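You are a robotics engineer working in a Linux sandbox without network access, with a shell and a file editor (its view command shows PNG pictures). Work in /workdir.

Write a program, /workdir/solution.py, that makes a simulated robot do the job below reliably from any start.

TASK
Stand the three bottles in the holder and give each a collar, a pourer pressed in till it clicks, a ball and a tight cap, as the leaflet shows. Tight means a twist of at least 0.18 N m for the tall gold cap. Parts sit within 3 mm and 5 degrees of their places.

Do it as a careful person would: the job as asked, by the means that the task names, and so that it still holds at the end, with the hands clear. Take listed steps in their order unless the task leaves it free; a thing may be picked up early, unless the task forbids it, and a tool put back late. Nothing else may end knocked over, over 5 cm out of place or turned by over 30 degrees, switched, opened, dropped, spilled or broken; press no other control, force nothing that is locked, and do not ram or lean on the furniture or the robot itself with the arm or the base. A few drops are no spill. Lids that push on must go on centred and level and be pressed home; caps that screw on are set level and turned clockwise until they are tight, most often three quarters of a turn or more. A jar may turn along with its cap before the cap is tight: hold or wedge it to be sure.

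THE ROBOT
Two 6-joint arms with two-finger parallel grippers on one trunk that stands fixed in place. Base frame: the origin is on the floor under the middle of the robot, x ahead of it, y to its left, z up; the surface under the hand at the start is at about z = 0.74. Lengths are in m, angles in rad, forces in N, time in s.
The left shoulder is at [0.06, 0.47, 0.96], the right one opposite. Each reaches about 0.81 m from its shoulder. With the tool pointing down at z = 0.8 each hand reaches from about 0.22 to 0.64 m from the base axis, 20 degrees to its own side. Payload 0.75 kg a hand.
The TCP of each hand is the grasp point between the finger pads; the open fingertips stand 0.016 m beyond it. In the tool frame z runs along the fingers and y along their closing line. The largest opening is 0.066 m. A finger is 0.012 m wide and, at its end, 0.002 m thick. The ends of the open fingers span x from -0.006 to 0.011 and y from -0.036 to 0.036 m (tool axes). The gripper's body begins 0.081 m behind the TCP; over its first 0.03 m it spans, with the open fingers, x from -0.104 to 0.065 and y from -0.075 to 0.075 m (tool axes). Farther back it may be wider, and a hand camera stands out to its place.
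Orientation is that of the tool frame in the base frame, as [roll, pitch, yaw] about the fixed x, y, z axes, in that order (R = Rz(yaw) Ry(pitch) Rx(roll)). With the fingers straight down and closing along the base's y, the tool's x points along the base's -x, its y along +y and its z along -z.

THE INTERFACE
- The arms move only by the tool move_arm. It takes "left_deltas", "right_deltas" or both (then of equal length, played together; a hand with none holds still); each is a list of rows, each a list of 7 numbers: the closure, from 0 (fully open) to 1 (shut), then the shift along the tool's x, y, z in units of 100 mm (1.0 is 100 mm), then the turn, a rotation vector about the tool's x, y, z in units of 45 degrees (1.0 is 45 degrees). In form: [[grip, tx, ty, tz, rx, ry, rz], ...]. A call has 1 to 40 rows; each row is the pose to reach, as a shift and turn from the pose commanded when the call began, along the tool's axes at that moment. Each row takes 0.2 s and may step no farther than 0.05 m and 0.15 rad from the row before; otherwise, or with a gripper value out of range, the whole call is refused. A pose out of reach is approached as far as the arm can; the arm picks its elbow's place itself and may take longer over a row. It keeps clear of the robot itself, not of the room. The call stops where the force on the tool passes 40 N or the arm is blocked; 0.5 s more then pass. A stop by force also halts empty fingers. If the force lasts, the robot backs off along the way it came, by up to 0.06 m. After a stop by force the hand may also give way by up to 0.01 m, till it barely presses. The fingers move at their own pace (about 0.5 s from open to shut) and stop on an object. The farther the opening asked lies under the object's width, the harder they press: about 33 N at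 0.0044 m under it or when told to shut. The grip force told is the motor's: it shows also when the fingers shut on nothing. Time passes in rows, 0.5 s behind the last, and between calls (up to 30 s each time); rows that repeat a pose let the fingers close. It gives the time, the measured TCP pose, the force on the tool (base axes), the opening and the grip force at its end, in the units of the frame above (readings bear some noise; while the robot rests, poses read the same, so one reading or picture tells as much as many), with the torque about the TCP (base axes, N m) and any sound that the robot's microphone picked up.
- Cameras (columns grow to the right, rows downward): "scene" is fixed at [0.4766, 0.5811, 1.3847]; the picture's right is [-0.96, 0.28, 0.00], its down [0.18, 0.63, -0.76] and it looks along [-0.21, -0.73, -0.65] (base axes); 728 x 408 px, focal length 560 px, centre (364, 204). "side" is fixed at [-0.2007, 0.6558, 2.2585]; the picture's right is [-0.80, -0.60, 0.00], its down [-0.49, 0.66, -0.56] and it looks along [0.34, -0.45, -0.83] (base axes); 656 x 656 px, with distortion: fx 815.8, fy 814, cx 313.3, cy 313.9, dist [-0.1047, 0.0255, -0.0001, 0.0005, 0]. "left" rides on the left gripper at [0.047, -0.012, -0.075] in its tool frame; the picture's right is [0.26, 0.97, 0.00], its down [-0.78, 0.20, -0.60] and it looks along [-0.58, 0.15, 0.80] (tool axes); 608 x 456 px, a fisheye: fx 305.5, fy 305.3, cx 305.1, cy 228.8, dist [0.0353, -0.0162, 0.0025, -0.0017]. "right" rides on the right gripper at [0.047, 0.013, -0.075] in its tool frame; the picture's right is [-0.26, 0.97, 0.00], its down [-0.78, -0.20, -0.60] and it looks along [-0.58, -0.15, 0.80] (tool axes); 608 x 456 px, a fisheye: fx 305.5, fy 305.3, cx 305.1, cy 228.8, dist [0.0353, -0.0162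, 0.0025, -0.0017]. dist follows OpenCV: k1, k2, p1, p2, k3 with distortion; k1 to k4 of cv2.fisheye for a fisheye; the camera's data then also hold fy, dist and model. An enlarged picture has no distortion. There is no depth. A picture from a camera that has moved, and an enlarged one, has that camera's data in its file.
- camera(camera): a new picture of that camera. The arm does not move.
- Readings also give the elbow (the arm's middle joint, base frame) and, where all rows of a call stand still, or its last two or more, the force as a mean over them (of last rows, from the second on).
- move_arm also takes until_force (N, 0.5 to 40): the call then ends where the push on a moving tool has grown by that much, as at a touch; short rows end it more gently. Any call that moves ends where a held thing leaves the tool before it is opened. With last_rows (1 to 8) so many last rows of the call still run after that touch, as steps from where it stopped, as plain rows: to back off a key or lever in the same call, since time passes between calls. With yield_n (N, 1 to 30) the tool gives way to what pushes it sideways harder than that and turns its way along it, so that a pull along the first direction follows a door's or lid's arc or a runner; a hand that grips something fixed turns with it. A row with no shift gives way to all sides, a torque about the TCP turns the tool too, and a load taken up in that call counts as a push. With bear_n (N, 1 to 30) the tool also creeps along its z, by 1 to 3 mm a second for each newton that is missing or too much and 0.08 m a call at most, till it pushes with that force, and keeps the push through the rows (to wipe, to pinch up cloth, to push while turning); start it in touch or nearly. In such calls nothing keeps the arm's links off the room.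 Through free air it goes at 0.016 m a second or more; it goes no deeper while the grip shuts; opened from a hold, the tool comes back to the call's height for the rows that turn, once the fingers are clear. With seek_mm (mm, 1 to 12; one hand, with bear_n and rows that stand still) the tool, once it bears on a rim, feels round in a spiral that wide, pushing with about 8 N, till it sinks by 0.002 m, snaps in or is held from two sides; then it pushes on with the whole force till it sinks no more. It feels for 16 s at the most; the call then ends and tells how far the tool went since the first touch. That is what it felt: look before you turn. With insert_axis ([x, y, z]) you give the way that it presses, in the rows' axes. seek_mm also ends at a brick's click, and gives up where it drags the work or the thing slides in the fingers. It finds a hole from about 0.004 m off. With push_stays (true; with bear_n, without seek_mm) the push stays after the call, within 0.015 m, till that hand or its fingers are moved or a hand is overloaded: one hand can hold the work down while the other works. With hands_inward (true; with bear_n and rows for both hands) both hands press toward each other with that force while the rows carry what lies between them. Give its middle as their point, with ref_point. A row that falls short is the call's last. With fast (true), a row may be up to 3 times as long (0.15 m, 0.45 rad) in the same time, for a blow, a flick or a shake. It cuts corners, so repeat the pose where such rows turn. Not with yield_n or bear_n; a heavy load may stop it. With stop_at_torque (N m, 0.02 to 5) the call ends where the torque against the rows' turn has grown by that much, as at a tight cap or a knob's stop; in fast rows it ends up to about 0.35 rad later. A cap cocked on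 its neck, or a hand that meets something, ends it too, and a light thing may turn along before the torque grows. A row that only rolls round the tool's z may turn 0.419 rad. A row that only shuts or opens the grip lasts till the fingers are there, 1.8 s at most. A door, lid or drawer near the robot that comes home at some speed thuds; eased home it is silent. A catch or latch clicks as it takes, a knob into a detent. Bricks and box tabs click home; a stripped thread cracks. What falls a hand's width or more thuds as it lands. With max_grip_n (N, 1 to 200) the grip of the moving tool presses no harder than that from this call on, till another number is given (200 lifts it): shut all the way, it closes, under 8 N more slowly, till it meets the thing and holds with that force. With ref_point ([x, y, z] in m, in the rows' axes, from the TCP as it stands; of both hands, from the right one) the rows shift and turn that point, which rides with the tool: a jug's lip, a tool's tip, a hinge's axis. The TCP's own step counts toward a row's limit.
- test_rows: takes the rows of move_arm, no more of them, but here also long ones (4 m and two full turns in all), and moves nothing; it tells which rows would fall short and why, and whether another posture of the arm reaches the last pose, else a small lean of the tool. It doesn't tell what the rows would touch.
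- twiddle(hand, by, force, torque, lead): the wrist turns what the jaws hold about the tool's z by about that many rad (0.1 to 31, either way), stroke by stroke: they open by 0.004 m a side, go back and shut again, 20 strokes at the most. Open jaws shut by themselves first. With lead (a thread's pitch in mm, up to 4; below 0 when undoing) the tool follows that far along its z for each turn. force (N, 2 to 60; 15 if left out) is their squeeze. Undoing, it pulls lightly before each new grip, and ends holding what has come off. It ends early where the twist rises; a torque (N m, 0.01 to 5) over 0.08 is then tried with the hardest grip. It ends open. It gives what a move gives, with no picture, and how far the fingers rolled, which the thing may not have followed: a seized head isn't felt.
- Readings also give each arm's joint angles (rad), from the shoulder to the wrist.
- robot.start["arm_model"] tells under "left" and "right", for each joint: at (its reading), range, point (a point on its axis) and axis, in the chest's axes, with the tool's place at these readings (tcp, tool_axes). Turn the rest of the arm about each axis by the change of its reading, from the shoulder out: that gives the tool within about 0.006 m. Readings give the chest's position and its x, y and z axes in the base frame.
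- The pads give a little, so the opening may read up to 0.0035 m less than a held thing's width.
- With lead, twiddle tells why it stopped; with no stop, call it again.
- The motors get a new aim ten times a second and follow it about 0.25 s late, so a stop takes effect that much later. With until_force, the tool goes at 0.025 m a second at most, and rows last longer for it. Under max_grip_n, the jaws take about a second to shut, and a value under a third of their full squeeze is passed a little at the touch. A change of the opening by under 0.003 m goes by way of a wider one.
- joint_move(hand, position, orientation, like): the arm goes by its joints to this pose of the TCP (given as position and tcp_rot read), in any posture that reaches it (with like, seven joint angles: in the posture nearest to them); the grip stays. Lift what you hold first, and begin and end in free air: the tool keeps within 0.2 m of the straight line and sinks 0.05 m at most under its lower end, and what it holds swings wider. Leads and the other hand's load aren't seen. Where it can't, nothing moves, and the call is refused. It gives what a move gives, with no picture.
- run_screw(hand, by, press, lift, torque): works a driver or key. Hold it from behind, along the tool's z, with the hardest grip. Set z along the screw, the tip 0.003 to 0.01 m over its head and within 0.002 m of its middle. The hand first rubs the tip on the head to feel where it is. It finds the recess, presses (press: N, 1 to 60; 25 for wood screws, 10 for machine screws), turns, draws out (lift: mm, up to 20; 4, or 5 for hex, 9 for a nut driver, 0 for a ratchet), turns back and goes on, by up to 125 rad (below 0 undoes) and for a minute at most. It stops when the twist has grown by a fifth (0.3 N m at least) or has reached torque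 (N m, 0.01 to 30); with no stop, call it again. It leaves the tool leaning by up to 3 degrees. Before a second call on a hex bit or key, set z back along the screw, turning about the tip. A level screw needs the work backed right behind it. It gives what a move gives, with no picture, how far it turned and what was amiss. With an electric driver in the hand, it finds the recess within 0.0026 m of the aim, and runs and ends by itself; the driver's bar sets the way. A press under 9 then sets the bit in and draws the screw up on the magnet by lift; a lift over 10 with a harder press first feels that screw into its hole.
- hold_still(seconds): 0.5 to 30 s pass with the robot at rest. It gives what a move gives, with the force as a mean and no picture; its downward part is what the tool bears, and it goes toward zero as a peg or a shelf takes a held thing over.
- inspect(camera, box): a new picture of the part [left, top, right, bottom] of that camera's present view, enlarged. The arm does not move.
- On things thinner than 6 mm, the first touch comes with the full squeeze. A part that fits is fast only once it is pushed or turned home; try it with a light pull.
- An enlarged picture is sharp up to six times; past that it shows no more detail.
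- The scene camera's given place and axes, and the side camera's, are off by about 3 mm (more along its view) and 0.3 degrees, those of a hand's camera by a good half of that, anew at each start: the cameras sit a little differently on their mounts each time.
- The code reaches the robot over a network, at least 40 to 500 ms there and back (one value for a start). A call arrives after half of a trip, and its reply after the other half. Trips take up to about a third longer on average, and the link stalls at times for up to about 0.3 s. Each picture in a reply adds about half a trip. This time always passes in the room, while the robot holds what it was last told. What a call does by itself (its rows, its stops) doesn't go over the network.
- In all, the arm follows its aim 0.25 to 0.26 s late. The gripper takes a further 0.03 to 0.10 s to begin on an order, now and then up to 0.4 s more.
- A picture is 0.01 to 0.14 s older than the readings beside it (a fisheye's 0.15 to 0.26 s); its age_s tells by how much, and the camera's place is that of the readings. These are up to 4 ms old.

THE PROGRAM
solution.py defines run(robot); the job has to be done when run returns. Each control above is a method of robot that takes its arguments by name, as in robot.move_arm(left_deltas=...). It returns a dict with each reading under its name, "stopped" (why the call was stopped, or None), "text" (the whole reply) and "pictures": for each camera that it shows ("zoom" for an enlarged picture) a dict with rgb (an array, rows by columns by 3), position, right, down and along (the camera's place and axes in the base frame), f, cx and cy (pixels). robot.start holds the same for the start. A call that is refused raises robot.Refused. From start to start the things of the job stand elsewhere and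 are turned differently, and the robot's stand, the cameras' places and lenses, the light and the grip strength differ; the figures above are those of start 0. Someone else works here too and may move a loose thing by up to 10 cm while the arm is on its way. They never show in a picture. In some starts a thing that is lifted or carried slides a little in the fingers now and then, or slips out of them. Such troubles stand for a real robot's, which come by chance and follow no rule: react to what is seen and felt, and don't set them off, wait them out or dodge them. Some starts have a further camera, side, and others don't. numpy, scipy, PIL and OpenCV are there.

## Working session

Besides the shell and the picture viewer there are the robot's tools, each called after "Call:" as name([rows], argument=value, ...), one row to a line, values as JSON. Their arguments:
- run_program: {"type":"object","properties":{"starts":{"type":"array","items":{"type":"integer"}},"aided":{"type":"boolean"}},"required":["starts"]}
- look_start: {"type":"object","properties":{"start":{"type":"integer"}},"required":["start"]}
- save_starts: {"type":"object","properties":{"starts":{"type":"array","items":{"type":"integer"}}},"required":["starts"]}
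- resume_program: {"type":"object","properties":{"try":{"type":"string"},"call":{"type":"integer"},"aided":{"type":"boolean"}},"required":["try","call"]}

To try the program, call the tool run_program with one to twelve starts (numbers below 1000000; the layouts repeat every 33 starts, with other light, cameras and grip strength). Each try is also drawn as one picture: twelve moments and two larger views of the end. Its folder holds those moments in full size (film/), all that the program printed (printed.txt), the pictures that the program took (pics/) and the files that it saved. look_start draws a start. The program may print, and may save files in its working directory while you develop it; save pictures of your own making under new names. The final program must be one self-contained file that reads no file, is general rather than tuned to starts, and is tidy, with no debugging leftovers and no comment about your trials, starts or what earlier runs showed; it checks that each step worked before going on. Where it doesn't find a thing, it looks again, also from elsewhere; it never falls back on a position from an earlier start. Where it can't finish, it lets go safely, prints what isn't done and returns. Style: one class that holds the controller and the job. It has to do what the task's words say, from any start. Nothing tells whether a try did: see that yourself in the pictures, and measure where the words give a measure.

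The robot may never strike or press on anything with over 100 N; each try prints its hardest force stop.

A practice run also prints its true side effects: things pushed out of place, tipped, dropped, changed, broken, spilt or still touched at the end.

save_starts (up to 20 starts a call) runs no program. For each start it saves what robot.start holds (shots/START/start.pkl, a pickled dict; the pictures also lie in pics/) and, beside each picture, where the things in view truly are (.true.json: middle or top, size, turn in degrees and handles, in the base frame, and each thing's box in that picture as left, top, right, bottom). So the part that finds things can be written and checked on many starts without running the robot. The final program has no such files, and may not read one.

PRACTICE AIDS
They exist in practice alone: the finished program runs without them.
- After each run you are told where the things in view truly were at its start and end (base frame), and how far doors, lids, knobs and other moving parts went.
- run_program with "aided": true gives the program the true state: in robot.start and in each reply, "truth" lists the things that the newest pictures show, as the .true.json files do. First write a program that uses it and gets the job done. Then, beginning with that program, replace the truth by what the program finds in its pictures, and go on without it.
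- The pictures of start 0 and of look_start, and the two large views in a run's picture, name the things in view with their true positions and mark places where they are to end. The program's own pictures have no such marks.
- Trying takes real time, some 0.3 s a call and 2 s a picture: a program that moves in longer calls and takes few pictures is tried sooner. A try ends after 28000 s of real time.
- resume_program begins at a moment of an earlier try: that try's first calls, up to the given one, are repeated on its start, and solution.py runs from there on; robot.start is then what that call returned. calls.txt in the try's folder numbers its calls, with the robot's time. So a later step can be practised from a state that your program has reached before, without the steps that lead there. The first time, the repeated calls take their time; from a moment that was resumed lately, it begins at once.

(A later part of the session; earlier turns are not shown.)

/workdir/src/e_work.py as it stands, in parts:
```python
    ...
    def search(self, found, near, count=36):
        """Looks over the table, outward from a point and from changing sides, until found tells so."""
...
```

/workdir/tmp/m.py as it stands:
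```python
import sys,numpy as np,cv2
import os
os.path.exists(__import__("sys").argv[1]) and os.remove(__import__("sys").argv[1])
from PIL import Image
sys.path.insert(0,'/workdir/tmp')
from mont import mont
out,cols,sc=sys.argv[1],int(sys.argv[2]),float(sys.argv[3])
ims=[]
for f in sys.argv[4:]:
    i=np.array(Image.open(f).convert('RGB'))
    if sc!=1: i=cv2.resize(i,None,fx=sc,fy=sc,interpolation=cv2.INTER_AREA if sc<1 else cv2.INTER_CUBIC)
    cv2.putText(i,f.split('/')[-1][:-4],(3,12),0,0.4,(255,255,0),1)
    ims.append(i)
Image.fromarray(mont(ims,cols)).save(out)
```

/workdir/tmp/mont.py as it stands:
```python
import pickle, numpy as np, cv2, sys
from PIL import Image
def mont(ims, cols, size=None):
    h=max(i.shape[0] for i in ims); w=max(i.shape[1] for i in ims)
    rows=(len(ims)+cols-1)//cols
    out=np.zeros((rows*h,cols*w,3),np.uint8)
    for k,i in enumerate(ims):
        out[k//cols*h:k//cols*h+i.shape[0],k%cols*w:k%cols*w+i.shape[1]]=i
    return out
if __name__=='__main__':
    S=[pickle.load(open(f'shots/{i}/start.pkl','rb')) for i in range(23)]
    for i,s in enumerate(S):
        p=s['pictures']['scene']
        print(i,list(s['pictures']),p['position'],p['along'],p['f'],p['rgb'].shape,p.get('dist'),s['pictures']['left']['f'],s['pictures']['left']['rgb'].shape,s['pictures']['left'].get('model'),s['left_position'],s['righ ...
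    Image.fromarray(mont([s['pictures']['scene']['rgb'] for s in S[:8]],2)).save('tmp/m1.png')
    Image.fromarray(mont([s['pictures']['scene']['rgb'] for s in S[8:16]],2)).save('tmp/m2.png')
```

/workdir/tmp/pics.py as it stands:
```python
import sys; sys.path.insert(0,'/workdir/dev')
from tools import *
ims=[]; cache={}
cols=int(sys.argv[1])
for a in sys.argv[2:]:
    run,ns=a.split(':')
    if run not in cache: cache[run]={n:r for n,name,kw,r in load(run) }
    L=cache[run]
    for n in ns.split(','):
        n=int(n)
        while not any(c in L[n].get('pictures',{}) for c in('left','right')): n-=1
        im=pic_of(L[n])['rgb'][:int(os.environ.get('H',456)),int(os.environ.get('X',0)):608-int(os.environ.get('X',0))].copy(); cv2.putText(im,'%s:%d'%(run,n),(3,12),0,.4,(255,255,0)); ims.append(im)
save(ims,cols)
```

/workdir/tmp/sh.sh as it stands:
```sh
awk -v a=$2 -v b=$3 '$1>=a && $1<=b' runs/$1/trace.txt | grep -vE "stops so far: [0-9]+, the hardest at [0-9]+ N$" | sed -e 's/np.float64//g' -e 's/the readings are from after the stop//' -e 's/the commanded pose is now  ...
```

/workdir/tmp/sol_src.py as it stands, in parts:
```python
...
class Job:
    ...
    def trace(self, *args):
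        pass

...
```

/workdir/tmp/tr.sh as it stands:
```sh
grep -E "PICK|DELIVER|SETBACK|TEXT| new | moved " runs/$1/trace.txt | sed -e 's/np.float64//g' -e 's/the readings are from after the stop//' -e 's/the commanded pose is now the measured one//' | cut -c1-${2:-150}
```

Call:
run_program(starts=[100,102,103,104,107,109,110,112,113,114,115,120])

```text
start 100: the program ran to its end; ended at 937 s after 499 calls; force stops 0; side effects: none; picture: runs/034_start100/film.png
truly, at the start (base frame, m): small red bottle middle [0.433, 0.379, 0.815], turned -156.0 degrees; neck collar middle [0.307, -0.264, 0.746], turned -79.0 degrees; valve ball middle [0.496, 0.232, 0.746], turned -103.0 degrees; small red bottle middle [0.28, 0.01, 0.815], turned 165.0 degrees; neck collar middle [0.28, -0.079, 0.746], turned 0.0 degrees; valve ball middle [0.35, -0.249, 0.746], turned -74.0 degrees; small red bottle middle [0.515, 0.06, 0.815], turned -48.0 degrees; neck collar middle [0.305, -0.184, 0.746], turned -97.0 degrees; valve ball middle [0.443, -0.358, 0.746], turned -62.0 degrees; pourer middle [0.483, -0.23, 0.753], turned -94.0 degrees; tall gold cap middle [0.474, -0.152, 0.759], turned -18.0 degrees; pourer middle [0.236, -0.217, 0.753], turned 4.0 degrees; tall gold cap middle [0.48, -0.305, 0.759], turned -140.0 degrees; pourer middle [0.626, -0.416, 0.753], turned -97.0 degrees; tall gold cap middle [0.483, -0.425, 0.759], turned 68.0 degrees; ball rest middle [0.535, -0.13, 0.744], turned -90.0 degrees
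truly, at the end (base frame, m): small red bottle middle [0.41, -0.008, 0.821], turned -2.0 degrees; neck collar middle [0.41, -0.101, 0.872], turned 102.0 degrees; valve ball middle [0.41, -0.009, 0.906], turned 136.0 degrees; small red bottle middle [0.409, -0.192, 0.821], turned -47.0 degrees; neck collar middle [0.41, -0.009, 0.872], turned 119.0 degrees; valve ball middle [0.411, -0.1, 0.906], turned 140.0 degrees; small red bottle middle [0.41, -0.1, 0.821], turned 104.0 degrees; neck collar middle [0.41, -0.192, 0.872], turned 71.0 degrees; valve ball middle [0.41, -0.191, 0.906], turned 123.0 degrees; pourer middle [0.41, -0.008, 0.898], turned 109.0 degrees; tall gold cap middle [0.41, -0.1, 0.898], turned -22.0 degrees; pourer middle [0.409, -0.192, 0.898], turned -178.0 degrees; tall gold cap middle [0.41, -0.008, 0.898], turned 92.0 degrees; pourer middle [0.41, -0.1, 0.898], turned 114.0 degrees; tall gold cap middle [0.409, -0.192, 0.898], turned 86.0 degrees
All three bottles are finished.

start 102: the program ran to its end; ended at 992 s after 503 calls; force stops 0; side effects: none; picture: runs/034_start102/film.png
truly, at the start (base frame, m): small red bottle middle [0.3, 0.038, 0.815], turned -28.0 degrees; neck collar middle [0.279, -0.224, 0.746], turned -125.0 degrees; valve ball middle [0.52, -0.274, 0.752], turned 111.0 degrees; small red bottle middle [0.318, 0.164, 0.815], turned -108.0 degrees; neck collar middle [0.378, -0.48, 0.746], turned 6.0 degrees; valve ball middle [0.373, -0.02, 0.746], turned 74.0 degrees; small red bottle middle [0.554, -0.033, 0.815], turned 26.0 degrees; neck collar middle [0.675, -0.452, 0.746], turned -129.0 degrees; valve ball middle [0.627, -0.624, 0.746], turned -84.0 degrees; pourer middle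 [0.583, -0.106, 0.753], turned 6.0 degrees; tall gold cap middle [0.508, -0.453, 0.759], turned 3.0 degrees; pourer middle [0.245, -0.331, 0.753], turned -171.0 degrees; tall gold cap middle [0.602, -0.222, 0.759], turned 120.0 degrees; pourer middle [0.566, -0.46, 0.753], turned -79.0 degrees; tall gold cap middle [0.366, -0.549, 0.759], turned -28.0 degrees; ball rest middle [0.516, -0.241, 0.744], turned -104.0 degrees
truly, at the end (base frame, m): small red bottle middle [0.41, -0.292, 0.821], turned 109.0 degrees; neck collar middle [0.41, -0.293, 0.872], turned 32.0 degrees; valve ball middle [0.411, -0.109, 0.906], turned -97.0 degrees; small red bottle middle [0.41, -0.109, 0.821], turned 81.0 degrees; neck collar middle [0.409, -0.2, 0.872], turned -139.0 degrees; valve ball middle [0.409, -0.2, 0.906], turned 171.0 degrees; small red bottle middle [0.41, -0.2, 0.821], turned -160.0 degrees; neck collar middle [0.41, -0.108, 0.872], turned 88.0 degrees; valve ball middle [0.409, -0.293, 0.906], turned 68.0 degrees; pourer middle [0.41, -0.2, 0.898], turned -178.0 degrees; tall gold cap middle [0.41, -0.292, 0.898], turned 9.0 degrees; pourer middle [0.41, -0.292, 0.898], turned 17.0 degrees; tall gold cap middle [0.41, -0.2, 0.898], turned 124.0 degrees; pourer middle [0.41, -0.109, 0.898], turned 130.0 degrees; tall gold cap middle [0.41, -0.109, 0.898], turned 11.0 degrees
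Trying again: something is in the way of the right hand.
All three bottles are finished.

start 103: the program ran to its end; ended at 987 s after 513 calls; force stops 0; side effects: none; picture: runs/034_start103/film.png
truly, at the start (base frame, m): small red bottle middle [0.534, 0.137, 0.815], turned 170.0 degrees; neck collar middle [0.26, -0.055, 0.746], turned -117.0 degrees; valve ball middle [0.308, -0.196, 0.746], turned 90.0 degrees; small red bottle middle [0.251, 0.084, 0.815], turned 115.0 degrees; neck collar middle [0.457, -0.569, 0.746], turned 131.0 degrees; valve ball middle [0.24, -0.286, 0.746], turned -108.0 degrees; small red bottle middle [0.377, 0.068, 0.815], turned 91.0 degrees; neck collar middle [0.27, -0.454, 0.746], turned 26.0 degrees; valve ball middle [0.364, -0.048, 0.752], turned 108.0 degrees; pourer middle [0.558, -0.144, 0.753], turned -116.0 degrees; tall gold cap middle [0.438, -0.328, 0.759], turned -53.0 degrees; pourer middle [0.226, -0.34, 0.753], turned -80.0 degrees; tall gold cap middle [0.498, -0.444, 0.759], turned 10.0 degrees; pourer middle [0.25, -0.156, 0.753], turned 107.0 degrees; tall gold cap middle [0.35, -0.459, 0.759], turned -125.0 degrees; ball rest middle [0.485, -0.18, 0.744], turned -90.0 degrees
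truly, at the end (base frame, m): small red bottle middle [0.36, -0.058, 0.821], turned -43.0 degrees; neck collar middle [0.361, -0.15, 0.872], turned 36.0 degrees; valve ball middle [0.36, -0.15, 0.906], turned -124.0 degrees; small red bottle middle [0.36, -0.241, 0.821], turned -94.0 degrees; neck collar middle [0.36, -0.241, 0.872], turned -2.0 degrees; valve ball middle [0.361, -0.058, 0.906], turned 125.0 degrees; small red bottle middle [0.361, -0.15, 0.821], turned -105.0 degrees; neck collar middle [0.36, -0.058, 0.872], turned -108.0 degrees; valve ball middle [0.36, -0.241, 0.906], turned -117.0 degrees; pourer middle [0.36, -0.241, 0.898], turned 76.0 degrees; tall gold cap middle [0.36, -0.241, 0.898], turned -39.0 degrees; pourer middle [0.361, -0.15, 0.898], turned 114.0 degrees; tall gold cap middle [0.361, -0.15, 0.898], turned 33.0 degrees; pourer middle [0.36, -0.058, 0.898], turned -79.0 degrees; tall gold cap middle [0.36, -0.058, 0.898], turned -87.0 degrees
All three bottles are finished.

start 104: the program ran to its end; ended at 963 s after 447 calls; force stops 0; side effects: cl ball on the floor; picture: runs/034_start104/film.png
truly, at the start (base frame, m): small red bottle middle [0.502, 0.348, 0.815], turned 75.0 degrees; neck collar middle [0.393, -0.371, 0.746], turned 26.0 degrees; valve ball middle [0.533, 0.065, 0.746], turned 78.0 degrees; small red bottle middle [0.307, 0.342, 0.815], turned -33.0 degrees; neck collar middle [0.248, -0.111, 0.746], turned -162.0 degrees; valve ball middle [0.492, -0.348, 0.746], turned 97.0 degrees; small red bottle middle [0.471, 0.078, 0.815], turned -9.0 degrees; neck collar middle [0.359, -0.269, 0.746], turned 159.0 degrees; valve ball middle [0.266, -0.002, 0.746], turned -147.0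 degrees; pourer middle [0.54, -0.247, 0.753], turned 1.0 degrees; tall gold cap middle [0.291, -0.441, 0.759], turned 108.0 degrees; pourer middle [0.309, -0.36, 0.753], turned -81.0 degrees; tall gold cap middle [0.441, -0.269, 0.759], turned 77.0 degrees; pourer middle [0.289, -0.196, 0.753], turned 92.0 degrees; tall gold cap middle [0.236, -0.21, 0.759], turned -167.0 degrees; ball rest middle [0.485, -0.08, 0.744], turned -90.0 degrees
truly, at the end (base frame, m): small red bottle middle [0.36, -0.143, 0.821], turned 160.0 degrees; neck collar middle [0.361, -0.05, 0.872], turned 65.0 degrees; valve ball middle [0.359, 0.041, 0.906], turned 41.0 degrees; small red bottle middle [0.359, 0.042, 0.821], turned -30.0 degrees; neck collar middle [0.359, 0.041, 0.872], turned 43.0 degrees; valve ball middle [0.361, -0.143, 0.906], turned 128.0 degrees; small red bottle middle [0.361, -0.05, 0.821], turned -50.0 degrees; neck collar middle [0.36, -0.142, 0.872], turned 168.0 degrees; valve ball middle [-0.567, 0.288, 0.006], turned -30.0 degrees; pourer middle [0.361, -0.05, 0.898], turned 28.0 degrees; tall gold cap middle [0.291, -0.441, 0.759], turned 108.0 degrees; pourer middle [0.36, -0.143, 0.898], turned -62.0 degrees; tall gold cap middle [0.441, -0.269, 0.759], turned 77.0 degrees; pourer middle [0.359, 0.042, 0.898], turned 59.0 degrees; tall gold cap middle [0.236, -0.21, 0.759], turned -167.0 degrees
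Trying again: the left arm was stopped: stopped in row 10 (left hand): the held thing left the tool; the commanded pose is now the measured one.
Trying again: a pourer is not where it was.
Trying again: a ball is not where it was.
Not done: place 1 lacks its cap; place 2 lacks its ball, cap; place 3 lacks its cap.

start 107: the program ran to its end; ended at 1134 s after 530 calls; force stops 0; side effects: none; picture: runs/034_start107/film.png
truly, at the start (base frame, m): small red bottle middle [0.287, 0.145, 0.815], turned 81.0 degrees; neck collar middle [0.366, -0.306, 0.746], turned -72.0 degrees; valve ball middle [0.433, -0.382, 0.746], turned 23.0 degrees; small red bottle middle [0.476, 0.259, 0.815], turned -105.0 degrees; neck collar middle [0.275, -0.333, 0.746], turned -8.0 degrees; valve ball middle [0.548, -0.129, 0.746], turned -94.0 degrees; small red bottle middle [0.573, 0.177, 0.815], turned 5.0 degrees; neck collar middle [0.353, -0.424, 0.746], turned 162.0 degrees; valve ball middle [0.352, 0.079, 0.746], turned 164.0 degrees; pourer middle [0.505, -0.404, 0.753], turned -2.0 degrees; tall gold cap middle [0.479, 0.028, 0.759], turned -13.0 degrees; pourer middle [0.359, -0.506, 0.753], turned -82.0 degrees; tall gold cap middle [0.664, -0.376, 0.759], turned 17.0 degrees; pourer middle [0.277, -0.167, 0.753], turned -62.0 degrees; tall gold cap middle [0.574, -0.428, 0.759], turned 42.0 degrees; ball rest middle [0.485, -0.13, 0.744], turned -90.0 degrees
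truly, at the end (base frame, m): small red bottle middle [0.361, -0.192, 0.821], turned -115.0 degrees; neck collar middle [0.359, -0.1, 0.872], turned 115.0 degrees; valve ball middle [0.36, -0.192, 0.906], turned -102.0 degrees; small red bottle middle [0.36, -0.008, 0.821], turned 31.0 degrees; neck collar middle [0.36, -0.008, 0.872], turned -174.0 degrees; valve ball middle [0.36, -0.101, 0.906], turned 93.0 degrees; small red bottle middle [0.359, -0.1, 0.821], turned 144.0 degrees; neck collar middle [0.36, -0.193, 0.872], turned 4.0 degrees; valve ball middle [0.36, -0.008, 0.906], turned -19.0 degrees; pourer middle [0.361, -0.192, 0.898], turned -157.0 degrees; tall gold cap middle [0.36, -0.008, 0.898], turned -41.0 degrees; pourer middle [0.36, -0.008, 0.898], turned -177.0 degrees; tall gold cap middle [0.361, -0.192, 0.898], turned 33.0 degrees; pourer middle [0.359, -0.1, 0.898], turned 107.0 degrees; tall gold cap middle [0.359, -0.1, 0.898], turned 76.0 degrees
All three bottles are finished.

start 109: the program ran to its end; ended at 1139 s after 529 calls; force stops 0; side effects: none; picture: runs/034_start109/film.png
truly, at the start (base frame, m): small red bottle middle [0.352, 0.245, 0.815], turned -29.0 degrees; neck collar middle [0.306, -0.593, 0.746], turned 108.0 degrees; valve ball middle [0.498, 0.051, 0.746], turned 80.0 degrees; small red bottle middle [0.351, 0.098, 0.815], turned -109.0 degrees; neck collar middle [0.514, -0.6, 0.746], turned 58.0 degrees; valve ball middle [0.309, -0.271, 0.746], turned -138.0 degrees; small red bottle middle [0.534, 0.144, 0.815], turned 23.0 degrees; neck collar middle [0.658, -0.382, 0.746], turned 138.0 degrees; valve ball middle [0.539, -0.186, 0.746], turned -93.0 degrees; pourer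 middle [0.571, -0.402, 0.753], turned 69.0 degrees; tall gold cap middle [0.628, -0.613, 0.759], turned -90.0 degrees; pourer middle [0.343, -0.358, 0.753], turned -155.0 degrees; tall gold cap middle [0.671, -0.266, 0.759], turned -172.0 degrees; pourer middle [0.54, -0.472, 0.753], turned -129.0 degrees; tall gold cap middle [0.662, -0.445, 0.759], turned -179.0 degrees; ball rest middle [0.585, -0.23, 0.744], turned -90.0 degrees
truly, at the end (base frame, m): small red bottle middle [0.46, -0.2, 0.821], turned -174.0 degrees; neck collar middle [0.46, -0.2, 0.872], turned -18.0 degrees; valve ball middle [0.46, -0.293, 0.906], turned -102.0 degrees; small red bottle middle [0.459, -0.292, 0.821], turned 21.0 degrees; neck collar middle [0.461, -0.108, 0.872], turned -68.0 degrees; valve ball middle [0.461, -0.109, 0.906], turned 24.0 degrees; small red bottle middle [0.46, -0.108, 0.821], turned -158.0 degrees; neck collar middle [0.459, -0.292, 0.872], turned -33.0 degrees; valve ball middle [0.459, -0.201, 0.906], turned 65.0 degrees; pourer middle [0.46, -0.2, 0.898], turned -86.0 degrees; tall gold cap middle [0.46, -0.108, 0.898], turned -49.0 degrees; pourer middle [0.46, -0.108, 0.898], turned 37.0 degrees; tall gold cap middle [0.459, -0.292, 0.898], turned 171.0 degrees; pourer middle [0.459, -0.292, 0.898], turned 74.0 degrees; tall gold cap middle [0.46, -0.2, 0.898], turned -162.0 degrees
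Trying again: a bottle did not go in.
All three bottles are finished.

start 110: the program ran to its end; ended at 2049 s after 1015 calls; force stops 0; side effects: none; picture: runs/034_start110/film.png
truly, at the start (base frame, m): small red bottle middle [0.469, 0.158, 0.815], turned -62.0 degrees; neck collar middle [0.503, -0.295, 0.746], turned 97.0 degrees; valve ball middle [0.538, 0.022, 0.746], turned -179.0 degrees; small red bottle middle [0.303, 0.245, 0.815], turned 15.0 degrees; neck collar middle [0.541, -0.449, 0.746], turned 168.0 degrees; valve ball middle [0.359, -0.101, 0.752], turned -142.0 degrees; small red bottle middle [0.439, 0.371, 0.815], turned 93.0 degrees; neck collar middle [0.38, -0.418, 0.746], turned 41.0 degrees; valve ball middle [0.583, -0.147, 0.746], turned 137.0 degrees; pourer middle [0.32, -0.471, 0.753], turned 93.0 degrees; tall gold cap middle [0.694, -0.377, 0.759], turned 51.0 degrees; pourer middle [0.222, -0.391, 0.753], turned 124.0 degrees; tall gold cap middle [0.219, -0.323, 0.759], turned -175.0 degrees; pourer middle [0.544, -0.39, 0.753], turned -174.0 degrees; tall gold cap middle [0.423, -0.124, 0.759], turned 98.0 degrees; ball rest middle [0.485, -0.13, 0.744], turned -90.0 degrees
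truly, at the end (base frame, m): small red bottle middle [0.343, -0.305, 0.815], turned 44.0 degrees; neck collar middle [0.503, -0.295, 0.746], turned 97.0 degrees; valve ball middle [0.538, 0.022, 0.746], turned -179.0 degrees; small red bottle middle [0.361, -0.192, 0.821], turned -70.0 degrees; neck collar middle [0.541, -0.449, 0.746], turned 168.0 degrees; valve ball middle [0.383, -0.104, 0.752], turned -88.0 degrees; small red bottle middle [0.36, -0.009, 0.821], turned -13.0 degrees; neck collar middle [0.38, -0.418, 0.746], turned 41.0 degrees; valve ball middle [0.583, -0.147, 0.746], turned 137.0 degrees; pourer middle [0.32, -0.471, 0.753], turned 93.0 degrees; tall gold cap middle [0.694, -0.377, 0.759], turned 51.0 degrees; pourer middle [0.222, -0.391, 0.753], turned 124.0 degrees; tall gold cap middle [0.219, -0.323, 0.759], turned -175.0 degrees; pourer middle [0.544, -0.39, 0.753], turned -174.0 degrees; tall gold cap middle [0.472, -0.387, 0.759], turned 57.0 degrees
ut from between the rings.
Trying again: a ball had to be rolled out from between the rings.
Trying again: a ball had to be rolled out from between the rings.
Trying again: a ball had to be rolled out from between the rings.
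Trying again: a ball had to be rolled out from between the rings.
Trying again: a ball had to be rolled out from between the rings.
Trying again: a ball had to be rolled out from between the rings.
Trying again: the right arm was stopped: stopped in row 2 (right hand): the arm was blocked (hand on something outside); the commanded pose is now the measured one.
Trying again: a ball had to be rolled out from between the rings.
Trying again: a ball had to be rolled out from between the rings.
Trying again: a ball had to be rolled out from between the rings.
Trying again: a bottle did not go in.
Trying again: a bottle did not go in.
Trying again: a bottle did not go in.
Trying again: a bottle did not go in.
Trying again: a bottle did not go in.
Trying again: a bottle did not go in.
Trying again: a bottle did not go in.
Trying again: a bottle did not go in.
Trying again: a bottle did not go in.
Trying again: a bottle did not go in.
Trying again: a bottle did not go in.
Trying again: a bottle did not go in.
Trying again: the right arm was stopped: stopped in row 1 (right hand): the held thing left the tool; the commanded pose is now the measured one.
Trying again: a bottle did not go in.
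Trying again: a bottle did not go in.
Trying again: a bottle did not go in.
Trying again: a bottle did not go in.
Trying again: a bottle did not go in.
Trying again: a bottle did not go in.
Trying again: the right arm was stopped: stopped in row 12 (right hand): the held thing left the tool; the commanded pose is now the measured one.
Trying again: a bottle is not between the fingers.
Trying again: a bottle is not between the fingers.
Trying again: a bottle did not go in.
Trying again: the right arm was stopped: stopped in row 9 (right hand): the held thing left the tool; the commanded pose is now the measured one.
Trying again: the right arm was stopped: stopped in row 7 (right hand): the held thing left the tool; the commanded pose is now the measured one.
Trying again: a bottle did not go in.
Trying again: a bottle did not go in.
Trying again: a bottle did not go in.
Trying again: a bottle did not go in.
Not done: place 1 lacks its collar, pourer, ball, cap; place 2 lacks its bottle, collar, pourer, ball, cap; place 3 lacks its collar, pourer, ball, cap.

start 112: the program ran to its end; ended at 922 s after 526 calls; force stops 0; side effects: none; picture: runs/034_start112/film.png
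truly, at the start (base frame, m): small red bottle middle [0.332, 0.071, 0.815], turned -140.0 degrees; neck collar middle [0.493, -0.513, 0.746], turned 121.0 degrees; valve ball middle [0.269, -0.105, 0.746], turned -137.0 degrees; small red bottle middle [0.288, 0.195, 0.815], turned 120.0 degrees; neck collar middle [0.443, -0.366, 0.746], turned -93.0 degrees; valve ball middle [0.303, -0.06, 0.746], turned -160.0 degrees; small red bottle middle [0.533, 0.307, 0.815], turned -68.0 degrees; neck collar middle [0.681, -0.366, 0.746], turned -50.0 degrees; valve ball middle [0.48, 0.064, 0.746], turned -76.0 degrees; pourer middle [0.588, -0.304, 0.753], turned 72.0 degrees; tall gold cap middle [0.426, -0.295, 0.759], turned 177.0 degrees; pourer middle [0.319, -0.211, 0.753], turned 163.0 degrees; tall gold cap middle [0.247, -0.358, 0.759], turned 108.0 degrees; pourer middle [0.576, -0.395, 0.753], turned 180.0 degrees; tall gold cap middle [0.446, -0.423, 0.759], turned 1.0 degrees; ball rest middle [0.535, -0.13, 0.744], turned -90.0 degrees
truly, at the end (base frame, m): small red bottle middle [0.41, -0.192, 0.821], turned 6.0 degrees; neck collar middle [0.409, -0.191, 0.872], turned -20.0 degrees; valve ball middle [0.41, -0.101, 0.906], turned 34.0 degrees; small red bottle middle [0.41, -0.101, 0.821], turned -46.0 degrees; neck collar middle [0.409, -0.1, 0.872], turned 109.0 degrees; valve ball middle [0.411, -0.192, 0.906], turned -8.0 degrees; small red bottle middle [0.41, -0.008, 0.821], turned -12.0 degrees; neck collar middle [0.411, -0.009, 0.872], turned 166.0 degrees; valve ball middle [0.411, -0.008, 0.906], turned -71.0 degrees; pourer middle [0.41, -0.101, 0.898], turned -80.0 degrees; tall gold cap middle [0.41, -0.101, 0.898], turned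 -176.0 degrees; pourer middle [0.41, -0.008, 0.898], turned 60.0 degrees; tall gold cap middle [0.41, -0.008, 0.898], turned 33.0 degrees; pourer middle [0.41, -0.192, 0.898], turned 26.0 degrees; tall gold cap middle [0.41, -0.192, 0.898], turned 18.0 degrees
All three bottles are finished.

start 113: the program ran to its end; ended at 1152 s after 483 calls; force stops 0; side effects: none; picture: runs/034_start113/film.png
truly, at the start (base frame, m): small red bottle middle [0.304, -0.065, 0.815], turned -22.0 degrees; neck collar middle [0.248, -0.204, 0.746], turned -46.0 degrees; valve ball middle [0.323, -0.146, 0.746], turned 69.0 degrees; small red bottle middle [0.306, 0.128, 0.815], turned 50.0 degrees; neck collar middle [0.36, -0.323, 0.746], turned -84.0 degrees; valve ball middle [0.331, 0.028, 0.746], turned -69.0 degrees; small red bottle middle [0.509, 0.12, 0.815], turned 129.0 degrees; neck collar middle [0.493, -0.204, 0.746], turned -110.0 degrees; valve ball middle [0.39, -0.268, 0.746], turned 140.0 degrees; pourer middle [0.489, -0.278, 0.753], turned -76.0 degrees; tall gold cap middle [0.345, -0.462, 0.759], turned 112.0 degrees; pourer middle [0.327, -0.204, 0.753], turned 120.0 degrees; tall gold cap middle [0.595, -0.248, 0.759], turned 97.0 degrees; pourer middle [0.398, -0.468, 0.753], turned 92.0 degrees; tall gold cap middle [0.625, -0.417, 0.759], turned -69.0 degrees; ball rest middle [0.535, -0.08, 0.744], turned -90.0 degrees
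truly, at the end (base frame, m): small red bottle middle [0.41, -0.142, 0.821], turned 132.0 degrees; neck collar middle [0.409, 0.042, 0.872], turned -30.0 degrees; valve ball middle [0.409, -0.05, 0.906], turned -97.0 degrees; small red bottle middle [0.409, 0.042, 0.821], turned -143.0 degrees; neck collar middle [0.409, -0.142, 0.872], turned 107.0 degrees; valve ball middle [0.409, 0.042, 0.906], turned 111.0 degrees; small red bottle middle [0.41, -0.051, 0.821], turned -66.0 degrees; neck collar middle [0.41, -0.051, 0.872], turned 72.0 degrees; valve ball middle [0.409, -0.143, 0.906], turned -27.0 degrees; pourer middle [0.41, -0.142, 0.898], turned 118.0 degrees; tall gold cap middle [0.41, -0.142, 0.898], turned 135.0 degrees; pourer middle [0.409, 0.042, 0.898], turned -93.0 degrees; tall gold cap middle [0.409, 0.042, 0.898], turned 117.0 degrees; pourer middle [0.41, -0.051, 0.898], turned -55.0 degrees; tall gold cap middle [0.41, -0.051, 0.898], turned -46.0 degrees
All three bottles are finished.

start 114: the program ran to its end; ended at 1060 s after 527 calls; force stops 0; side effects: none; picture: runs/034_start114/film.png
truly, at the start (base frame, m): small red bottle middle [0.479, 0.165, 0.815], turned 76.0 degrees; neck collar middle [0.445, -0.292, 0.746], turned 148.0 degrees; valve ball middle [0.611, -0.286, 0.746], turned -31.0 degrees; small red bottle middle [0.572, 0.136, 0.815], turned 155.0 degrees; neck collar middle [0.547, -0.415, 0.746], turned 99.0 degrees; valve ball middle [0.513, -0.339, 0.746], turned 101.0 degrees; small red bottle middle [0.268, 0.017, 0.815], turned 29.0 degrees; neck collar middle [0.277, -0.222, 0.746], turned 95.0 degrees; valve ball middle [0.363, 0.06, 0.746], turned -149.0 degrees;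 pourer middle [0.251, -0.137, 0.753], turned 116.0 degrees; tall gold cap middle [0.322, -0.115, 0.759], turned -43.0 degrees; pourer middle [0.341, -0.487, 0.753], turned -15.0 degrees; tall gold cap middle [0.518, 0.044, 0.759], turned -74.0 degrees; pourer middle [0.55, -0.289, 0.753], turned 47.0 degrees; tall gold cap middle [0.31, -0.426, 0.759], turned -150.0 degrees; ball rest middle [0.535, -0.13, 0.744], turned -90.0 degrees
truly, at the end (base frame, m): small red bottle middle [0.41, -0.009, 0.821], turned -120.0 degrees; neck collar middle [0.409, -0.009, 0.872], turned -64.0 degrees; valve ball middle [0.409, -0.192, 0.906], turned 173.0 degrees; small red bottle middle [0.41, -0.101, 0.821], turned -52.0 degrees; neck collar middle [0.41, -0.101, 0.872], turned -37.0 degrees; valve ball middle [0.41, -0.102, 0.906], turned -38.0 degrees; small red bottle middle [0.41, -0.192, 0.821], turned 175.0 degrees; neck collar middle [0.41, -0.191, 0.872], turned -99.0 degrees; valve ball middle [0.41, -0.009, 0.906], turned 31.0 degrees; pourer middle [0.41, -0.009, 0.898], turned 177.0 degrees; tall gold cap middle [0.41, -0.192, 0.898], turned -66.0 degrees; pourer middle [0.41, -0.101, 0.898], turned -143.0 degrees; tall gold cap middle [0.41, -0.009, 0.898], turned -100.0 degrees; pourer middle [0.41, -0.192, 0.898], turned -118.0 degrees; tall gold cap middle [0.41, -0.101, 0.898], turned -116.0 degrees
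All three bottles are finished.

start 115: the program ran to its end; ended at 1061 s after 520 calls; force stops 0; side effects: none; picture: runs/034_start115/film.png
truly, at the start (base frame, m): small red bottle middle [0.396, 0.097, 0.815], turned 152.0 degrees; neck collar middle [0.293, -0.458, 0.746], turned 3.0 degrees; valve ball middle [0.388, -0.031, 0.746], turned 55.0 degrees; small red bottle middle [0.27, 0.006, 0.815], turned -102.0 degrees; neck collar middle [0.395, -0.489, 0.746], turned 23.0 degrees; valve ball middle [0.239, -0.062, 0.746], turned 82.0 degrees; small red bottle middle [0.254, 0.158, 0.815], turned 151.0 degrees; neck collar middle [0.575, -0.472, 0.746], turned -67.0 degrees; valve ball middle [0.228, -0.15, 0.746], turned -44.0 degrees; pourer middle [0.446, -0.052, 0.753], turned 93.0 degrees; tall gold cap middle [0.424, -0.17, 0.759], turned 2.0 degrees; pourer middle [0.247, -0.248, 0.753], turned 131.0 degrees; tall gold cap middle [0.38, -0.587, 0.759], turned -20.0 degrees; pourer middle [0.461, -0.386, 0.753], turned -142.0 degrees; tall gold cap middle [0.666, -0.436, 0.759], turned -139.0 degrees; ball rest middle [0.485, -0.23, 0.744], turned -90.0 degrees
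truly, at the end (base frame, m): small red bottle middle [0.36, -0.108, 0.821], turned -60.0 degrees; neck collar middle [0.36, -0.2, 0.872], turned -146.0 degrees; valve ball middle [0.359, -0.201, 0.906], turned -134.0 degrees; small red bottle middle [0.36, -0.292, 0.821], turned 43.0 degrees; neck collar middle [0.36, -0.292, 0.872], turned -125.0 degrees; valve ball middle [0.36, -0.292, 0.906], turned -25.0 degrees; small red bottle middle [0.36, -0.201, 0.821], turned -60.0 degrees; neck collar middle [0.361, -0.109, 0.872], turned 150.0 degrees; valve ball middle [0.36, -0.108, 0.906], turned 120.0 degrees; pourer middle [0.36, -0.292, 0.898], turned -99.0 degrees; tall gold cap middle [0.36, -0.292, 0.898], turned -12.0 degrees; pourer middle [0.36, -0.201, 0.898], turned -66.0 degrees; tall gold cap middle [0.36, -0.201, 0.898], turned 36.0 degrees; pourer middle [0.36, -0.108, 0.898], turned 68.0 degrees; tall gold cap middle [0.36, -0.108, 0.898], turned -111.0 degrees
Trying again: something is in the way of the left hand.
Trying again: a cap is not where it was.
All three bottles are finished.

start 120: the program ran to its end; ended at 887 s after 486 calls; force stops 0; side effects: none; picture: runs/034_start120/film.png
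truly, at the start (base frame, m): small red bottle middle [0.287, 0.037, 0.815], turned 179.0 degrees; neck collar middle [0.529, -0.413, 0.746], turned -154.0 degrees; valve ball middle [0.288, -0.145, 0.746], turned 178.0 degrees; small red bottle middle [0.457, 0.089, 0.815], turned -125.0 degrees; neck collar middle [0.296, -0.45, 0.746], turned 115.0 degrees; valve ball middle [0.692, -0.364, 0.746], turned 0.0 degrees; small red bottle middle [0.441, 0.269, 0.815], turned -73.0 degrees; neck collar middle [0.4, -0.354, 0.746], turned -97.0 degrees; valve ball middle [0.585, 0.028, 0.746], turned 33.0 degrees; pourer middle [0.518, -0.308, 0.753], turned 23.0 degrees; tall gold cap middle [0.249, -0.092, 0.759], turned -29.0 degrees; pourer middle [0.455, -0.523, 0.753], turned 94.0 degrees; tall gold cap middle [0.594, -0.059, 0.759], turned 75.0 degrees; pourer middle [0.294, -0.197, 0.753], turned -35.0 degrees; tall gold cap middle [0.266, -0.328, 0.759], turned 134.0 degrees; ball rest middle [0.535, -0.13, 0.744], turned -90.0 degrees
truly, at the end (base frame, m): small red bottle middle [0.41, -0.193, 0.821], turned -36.0 degrees; neck collar middle [0.41, -0.193, 0.872], turned 45.0 degrees; valve ball middle [0.411, -0.101, 0.906], turned -21.0 degrees; small red bottle middle [0.41, -0.101, 0.821], turned 33.0 degrees; neck collar middle [0.41, -0.009, 0.872], turned -128.0 degrees; valve ball middle [0.41, -0.194, 0.906], turned -160.0 degrees; small red bottle middle [0.41, -0.009, 0.821], turned 96.0 degrees; neck collar middle [0.409, -0.1, 0.872], turned 112.0 degrees; valve ball middle [0.41, -0.008, 0.906], turned 118.0 degrees; pourer middle [0.41, -0.009, 0.898], turned -169.0 degrees; tall gold cap middle [0.41, -0.101, 0.898], turned -58.0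 degrees; pourer middle [0.41, -0.193, 0.898], turned -67.0 degrees; tall gold cap middle [0.41, -0.009, 0.898], turned 74.0 degrees; pourer middle [0.41, -0.101, 0.898], turned 140.0 degrees; tall gold cap middle [0.41, -0.193, 0.898], turned 115.0 degrees
All three bottles are finished.
```

```bash
cd /workdir; sh tmp/tr.sh 034_start104 140 | sed -e 's/  */ /g' | grep -vE "collar|snap" | head -16; echo; sh tmp/tr.sh 034_start110 140 | sed -e 's/  */ /g' | head -24; grep "group ball" runs/034_start110/trace.txt
```

```text
19 43/169 PICK left ball [0.264 0. 0.74 ] [0. 0. 1.] lean 0.0 az 320 cost 0.6 ball [0.302 0.2 0.74 ] [0. 0. 1.]
27 86/206 DELIVER left ball ball [0.302 0.2 0.74 ] az -20
35 96/218 PICK left bottle [0.304 0.346 0.74 ] [0. 0. 1.] lean 0.0 az 0 cost 0.0 ring [0.358 0.044 0.746] [0. 0. 1.]
43 107/231 DELIVER left bottle ring [0.358 0.044 0.746] az -30
44 109/234 TEXT move_arm heard: thud, thud | stopped in row 10 (left hand): the held thing left the tool; 
44 109/234 SETBACK the left arm was stopped: stopped in row 10 (left hand): the held thing left the tool; 
54 134/276 new bottle [0.321 0.21 0.769] [-0.257 -0.967 0. ] 0.49634708604599725
54 134/284 PICK left bottle [0.321 0.21 0.769] [-0.257 -0.967 0. ] lean -0.52 az 250 cost 15.6 bottle [0.428 0.2 0.74 ] [0. 0. 1.]
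61 157/311 DELIVER left bottle bottle [0.428 0.2 0.74 ] az -90
72 171/334 PICK left bottle [0.428 0.2 0.74 ] [0. 0. 1.] lean 0.0 az 190 cost 0.0 ring [0.358 0.044 0.746] [0. 0. 1.]
81 184/351 DELIVER left bottle ring [0.358 0.044 0.746] az 170
93 198/374 PICK left bottle [0.47 0.081 0.74 ] [0. 0. 1.] lean -0.17 az 180 cost 1.4 ring [ 0.359 -0.048 0.746] [0. 0. 1.]
102 208/390 DELIVER left bottle ring [ 0.359 -0.048 0.746] az 140
112 224/413 PICK left bottle [0.501 0.353 0.74 ] [0. 0. 1.] lean 0.56 az 200 cost 6.9 ring [ 0.359 -0.14 0.746] [0. 0. 1.]
121 236/430 DELIVER left bottle ring [ 0.359 -0.14 0.746] az -70
198 356/591 PICK right pourer [ 0.541 -0.245 0.74 ] [0. 0. 1.] lean 0.0 az 350 cost 0.2 ring [ 0.359 -0.048 0.746] [0. 0. 1.]

45 109/213 SETBACK a ball had to be rolled out from between the rings
48 114/220 new ball [ 0.362 -0.097 0.74 ] [0. 0. 1.] 0.5633607368621747
73 150/254 SETBACK a ball had to be rolled out from between the rings
76 156/263 new ball [ 0.362 -0.1 0.74 ] [0. 0. 1.] 0.9059918678253921
103 194/297 SETBACK a ball had to be rolled out from between the rings
106 199/306 new ball [ 0.361 -0.098 0.74 ] [0. 0. 1.] 0.49691606447861975
133 237/346 SETBACK a ball had to be rolled out from between the rings
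136 243/355 new ball [ 0.362 -0.1 0.74 ] [0. 0. 1.] 0.9376444450614266
160 278/389 SETBACK a ball had to be rolled out from between the rings
163 283/397 new ball [ 0.362 -0.098 0.74 ] [0. 0. 1.] 0.6588745380510058
190 321/434 SETBACK a ball had to be rolled out from between the rings
193 328/442 new ball [ 0.362 -0.1 0.74 ] [0. 0. 1.] 0.9228143939690471
217 362/469 SETBACK a ball had to be rolled out from between the rings
224 380/489 new ball [ 0.362 -0.099 0.74 ] [0. 0. 1.] 0.9142928179647036
245 409/513 TEXT move_arm stopped in row 2 (right hand): the arm was blocked (hand on something outside); 
245 409/513 SETBACK the right arm was stopped: stopped in row 2 (right hand): the arm was blocked (hand on something outside); 
271 442/542 SETBACK a ball had to be rolled out from between the rings
278 460/560 new ball [ 0.362 -0.099 0.74 ] [0. 0. 1.] 0.9044308320363421
303 494/588 SETBACK a ball had to be rolled out from between the rings
310 512/609 new ball [ 0.362 -0.099 0.74 ] [0. 0. 1.] 0.9257067407988041
334 544/636 SETBACK a ball had to be rolled out from between the rings
390 733/841 PICK left bottle [0.443 0.375 0.74 ] [0. 0. 1.] lean 0.0 az 270 cost 0.8 ring [ 0.363 -0.006 0.746] [0. 0. 1.]
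398 746/855 DELIVER left bottle ring [ 0.363 -0.006 0.746] az 160
410 767/883 PICK left bottle [0.306 0.249 0.74 ] [0. 0. 1.] lean -0.35 az 160 cost 4.8 ring [ 0.362 -0.099 0.746] [0. 0. 1.]
19 48/153 group ball [ 0.361 -0.099  0.74 ] 5 0.29602201745219087
19 48/153 group ball [0.541 0.022 0.74 ] 4 0.2053158763618206
19 48/153 group ball [ 0.587 -0.145  0.74 ] 3 0.20160505985950125
19 48/153 group ball [ 0.358 -0.106  0.74 ] 1 0.45619561980545126
```

```bash
cd /workdir; for r in 102:"in the way" 115:"in the way" 109:"not go in"; do f=runs/034_start${r%%:*}/trace.txt; grep -B19 "SETBACK.*${r#*:}" $f | sed -e 's/np.float64//g' -e 's/  */ /g' -e 's/ [0-9]*\/[0-9]* / /' | cut -c1-125; echo; done
```

```text
241 settle [ 2.7 -2.3 0.4]
242 follow r miss [ 0. 0. -1. 1. -2. -2.] ...--+ F [-3.1, 1.1, 4.7] w 0.0251
242 settle [ 1. 0.1 -0.1]
243 follow r miss [ -1. -2. 5. 6. 7. -10.] .+..-+ F [-11.5, 2.2, 5.5] w 0.0251
244 spot ball [ 0.63 -0.629 0.74 ] d [0.6 0.5 0.4] score 0.41 share 1.00 col 0.96
244 settle [-2.3 1.4 -4.5]
245 follow r miss [ 2. 5. 3. -2. 2. -1.] .++..- F [-13.4, 2.9, 7.7] w 0.0243
245 settle [-2.2 1.4 -4.1]
246 follow r miss [1. 6. 1. 4. 4. 0.] ++.-+. F [1.0, -0.9, 8.1] w 0.0247
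246 settle [-2.3 1.4 -4.2]
247 follow r miss [1. 5. 2. 2. 2. 2.] .+.... F [-2.3, -0.7, 9.2] w 0.0239
247 settle [-2.2 1.2 -4.1]
248 follow r miss [1. 5. 2. 2. 2. 0.] .+.+++ F [4.3, -1.8, 9.0] w 0.0239
248 settle [-2.1 1.2 -4. ]
249 follow r miss [ 2. 6. 3. -0. 1. -2.] .++++. F [17.7, -5.8, 11.0] w 0.0239
249 settle [-2.1 1.4 -4.3]
250 follow r miss [ 2. 6. 3. -0. 1. -2.] ++...- F [-3.0, -0.6, 9.5] w 0.0239
250 settle [-2.1 1.4 -4.4]
251 follow r miss [ 2. 6. 3. -0. 1. -2.] ++...- F [-3.9, -0.9, 9.5] w 0.0239
251 SETBACK something is in the way of the right hand

63 follow l miss [ 2. -6. 11. 1. -1. 4.] .+..-+ F [-9.6, 28.9, -5.7] w 0.0265
64 held bottle mid [ 5.3 0.2 13.4] axis [-0.416 0.004 -0.91 ] score 0.52 share 0.81
64 spot ring [ 0.36 -0.109 0.746] d [2. 1. 1.9] score 0.74 share 0.83 col 0.91
64 route left [ 0.361 -0.107 0.924] cost 0.08 h 0.936 via [0. 0.] gap 8 slack 0.05 dips 0 3 rows 0.0s
65 follow l miss [ 4. -19. 17. -2. -5. 1.] ..+.-. F [16.2, -33.3, -0.6] w 0.0265
65 settle [-1.8 -0.4 5.3]
66 follow l miss [ 3. -16. 9. -3. 1. 2.] .-+.-. F [17.4, -33.2, -1.7] w 0.0265
66 settle [-1. -0.1 7. ]
67 follow l miss [ 2. -12. 8. -3. -2. 2.] .-+..+ F [16.9, -31.1, -1.7] w 0.0265
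67 settle [-0.6 -0.6 4.8]
68 follow l miss [ 0. -7. 3. -2. -1. 1.] .-+.-+ F [16.6, -30.9, -1.5] w 0.0265
68 settle [ 1. -0.5 3.8]
69 follow l miss [-0. -5. -2. -2. -1. 1.] .-.... F [7.8, -12.6, -7.9] w 0.0265
69 settle [ 1.4 -1.1 3.6]
70 follow l miss [ 1. 4. 5. -4. 1. 2.] ..-... F [0.0, 0.0, -9.9] w 0.0265
70 settle [-0.7 2.8 -4.7]
71 follow l miss [-3. -3. -0. -1. -0. -7.] ..+..+ F [2.7, -3.6, 2.9] w 0.0265
71 settle [2.5 0.4 2.2]
72 follow l miss [ 1. -2. -9. -4. 6. 5.] ...--+ F [3.4, -7.3, 3.5] w 0.0265
72 SETBACK something is in the way of the left hand

67 route left [ 0.461 -0.104 0.924] cost 0.09 h 0.936 via [0. 0.] gap 9 slack 0.08 dips 0 3 rows 0.0s
68 follow l miss [-2. -4. 8. -6. 1. 6.] .+++-- F [3.0, -4.4, 3.5] w 0.0261
68 settle [ 0.8 3.1 -1.9]
69 follow l miss [ 0. -4. -3. 0. -1. -4.] ...-++ F [-13.9, 18.6, -2.0] w 0.0261
69 settle [ 1.2 -1.1 3.4]
70 follow l miss [-1. -6. -0. 0. 4. -0.] --+.-. F [7.3, -8.7, -5.1] w 0.0261
70 settle [0.5 0.4 3.9]
71 follow l miss [-1. -7. 3. -2. -0. 1.] .-.... F [-1.4, 1.0, -8.6] w 0.0261
71 settle [1.1 0.1 3.6]
72 follow l miss [ 0. -1. -11. -2. 7. 7.] .-.-.. F [22.9, -31.1, -3.0] w 0.0261
72 settle [ 0.5 -1.3 4.1]
73 follow l miss [ 0. 2. -4. -3. 6. 8.] ..-.++ F [1.7, -3.0, -9.7] w 0.0261
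73 settle [-0.7 0.3 0. ]
74 follow l miss [-1. 1. 7. -6. -0. 5.] ..+.-. F [4.7, -6.7, 7.3] w 0.0261
74 lower [-0.4 -1.8 -5. ] left 24.1
75 follow l miss [-2. 4. 15. -3. -4. -6.] .+++-- F [3.6, -6.1, 8.4] w 0.0261
75 lower [-0.1 -2.8 -4.8] left 24.2
76 follow l miss [-3. 5. 14. -2. -3. -1.] .+++-- F [0.9, -0.6, 8.8] w 0.0261
76 lower [-0.5 -3.1 -4.7] left 24.4
76 SETBACK a bottle did not go in
```

```bash
cd /workdir; sh tmp/tr.sh 034_start102 140 | awk '$1>230 && $1<275'; python tmp/m.py tmp/m1.png 3 0.9 runs/034_start102/v241.jpg runs/034_start102/v244.jpg $(ls runs/034_start104/v04[5-9].jpg | head -1)
```

```text
238 450/676 PICK right ball [ 0.626 -0.625  0.74 ] [0. 0. 1.] lean 0.0 az 210 cost 1.1 ring [ 0.415 -0.293  0.746] [0. 0. 1.]
251 470/697 SETBACK something is in the way of the right hand
252 471/698 PICK right ball [ 0.525 -0.277  0.74 ] [0. 0. 1.] lean -0.17 az 340 cost 1.2 ring [ 0.415 -0.108  0.746] [0. 0. 1.]
262 488/721 DELIVER right ball ring [ 0.415 -0.108  0.746] az 10
273 503/741 PICK right ball [ 0.631 -0.629  0.74 ] [0. 0. 1.] lean 0.28 az 320 cost 1.1 ring [ 0.415 -0.293  0.746] [0. 0. 1.]ls: cannot access 'runs/034_start104/v04[5-9].jpg': No such file or directory
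Traceback (most recent call last):
  File "/workdir/tmp/m.py", line 10, in <module>
    i=np.array(Image.open(f).convert('RGB'))
               ~~~~~~~~~~^^^
FileNotFoundError: [Errno 2] No such file or directory: 'runs/034_start102/v241.jpg'
```

```bash
cd /workdir; export OMP_NUM_THREADS=1; X=40 H=400 python tmp/pics.py 3 034_start102:241,244 034_start104:52; sh tmp/sh.sh 034_start102 239 241 130; sh tmp/sh.sh 034_start102 274 284 130 | grep -E "spot|settle"
```

```text
239 456/680 follow r miss [ 0. -2. 14. -4. -13. -3.] .++--+ F [6.6, -1.4, 4.2] w 0.0251
240 456/683 spot ball [ 0.626 -0.625 0.74 ] d [ 4.1 -3.6 0.4] score 0.46 share 1.00 col 1.00
240 456/683 settle [ 2.6 -3.5 0. ]
241 458/685 follow r miss [ 0. -0. -2. -11. -10. 9.] ...--+ F [-4.5, 1.8, 4.4] w 0.0251
241 458/685 settle [ 2.7 -2.3 0.4]
275 510/748 spot ball [ 0.631 -0.629 0.74 ] d [1.1 0.2 3. ] score 0.54 share 1.00 col 1.00
275 510/748 settle [ 1.8 -0.7 0. ]
277 512/752 spot ball [ 0.633 -0.63 0.741] d [-0.8 0.8 2.1] score 0.47 share 1.00 col 0.99
277 512/752 settle [-1.2 -0.2 -3.1]
278 514/753 settle [-1. -0.3 -0.2]
282 524/765 spot pourer [ 0.415 -0.293 0.884] d [ 0.9 -1. 0.8] score 0.51 share 0.90 col 0.79
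283 526/767 settle [ 0.5 0.6 -1.3]
284 526/768 settle [1. 0.4 1.3]
```

View /workdir/tmp/m1.png

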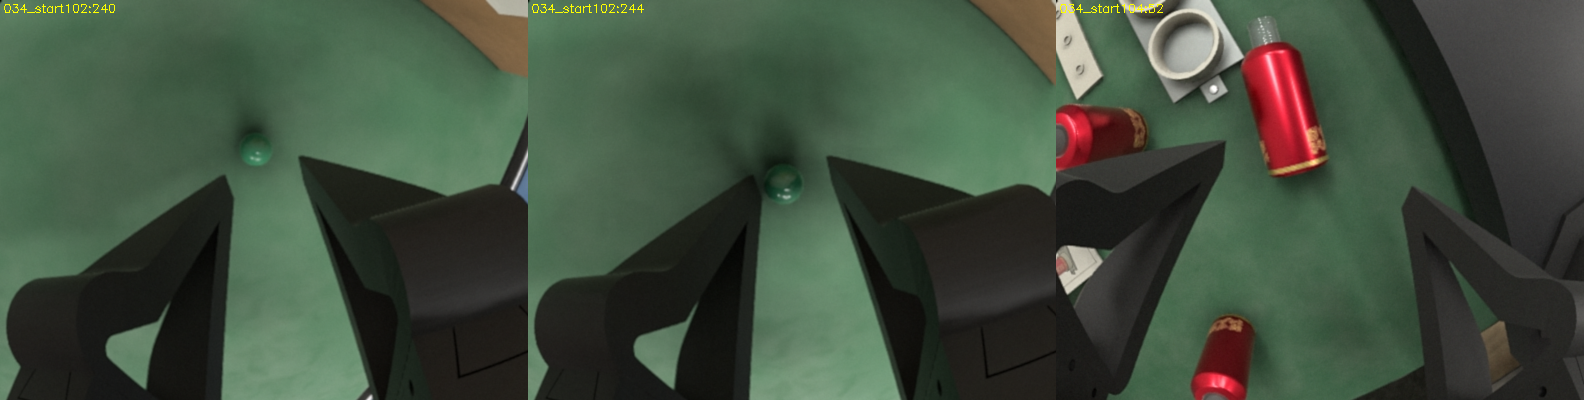

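```bash
cd /workdir; cat > tmp/dz.py <<'E'
import re,glob,sys,numpy as np
R=[]
for f in sorted(sum((glob.glob('/workdir/runs/%s*/trace.txt'%a) for a in sys.argv[1:]),[])):
    pick=None
    for l in open(f):
        if ' PICK ' in l: pick=l.split(); k=0; az=re.search(r'lean (\S+) az (\d+)',l).groups()
        elif 'DELIVER' in l or 'strokes' in l: pick=None
        elif pick and ' spot '+pick[4] in l:
            a,b=[np.array(x.split(),float) for x in re.findall(r'\[([^\]]*)\]',l)[:2]]; sc=float(re.search(r'score (\S+)',l)[1]); k+=1
            if k<=2 and sc>.3 and a[2]<.745: R.append((f.split('/')[-2][9:],l.split()[0],pick[3][0],pick[4],k,*a[:2],round((a[2]-.74)*1e3+b[2],1),*az))
for kind in('bottle','collar','pourer','ball','cap'):
    for k in(1,2):
        z=np.array([r[7] for r in R if r[3]==kind and r[4]==k]); print(kind,k,len(z),z.mean().round(1),z.std().round(1),z.min(),z.max(),end=' | ')
    print()
print(*[' '.join(map(str,r)) for r in R if abs(r[7])>3.5 and r[4]==2],sep='\n')
E
python tmp/dz.py 034 031
```

```text
bottle 1 57 0.6 1.3 -1.9 3.5 | bottle 2 54 0.9 1.2 -1.9 3.4 | 
collar 1 45 0.5 0.9 -0.9 3.0 | collar 2 39 0.8 0.9 -0.4 3.5 | 
pourer 1 42 1.3 0.9 -0.3 3.9 | pourer 2 40 1.4 1.0 -0.4 3.7 | 
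ball 1 50 1.9 1.5 -1.7 4.3 | ball 2 43 1.8 1.7 -1.9 5.1 | 
cap 1 39 1.8 1.1 -0.2 4.6 | cap 2 40 1.9 1.1 -0.1 4.2 | 
45 297 r ball 2 0.552 -0.229 3.8 0.0 180
102 24 r ball 2 0.379 -0.019 4.0 0.14 90
102 205 r pourer 2 0.589 -0.107 3.7 -0.35 230
103 41 r ball 2 0.307 -0.197 3.6 0.0 50
107 248 r ball 2 0.555 -0.129 5.1 0.0 100
107 374 r cap 2 0.671 -0.379 4.2 0.28 0
109 24 r ball 2 0.54 -0.186 4.5 0.0 350
109 261 r ball 2 0.428 -0.432 3.6 0.0 330
113 346 r cap 2 0.631 -0.417 3.8 0.14 30
114 232 r ball 2 0.614 -0.287 3.9 -0.17 230
114 428 l cap 2 0.521 0.047 3.8 0.28 350
115 236 r ball 2 0.387 -0.032 4.6 0.0 220
```

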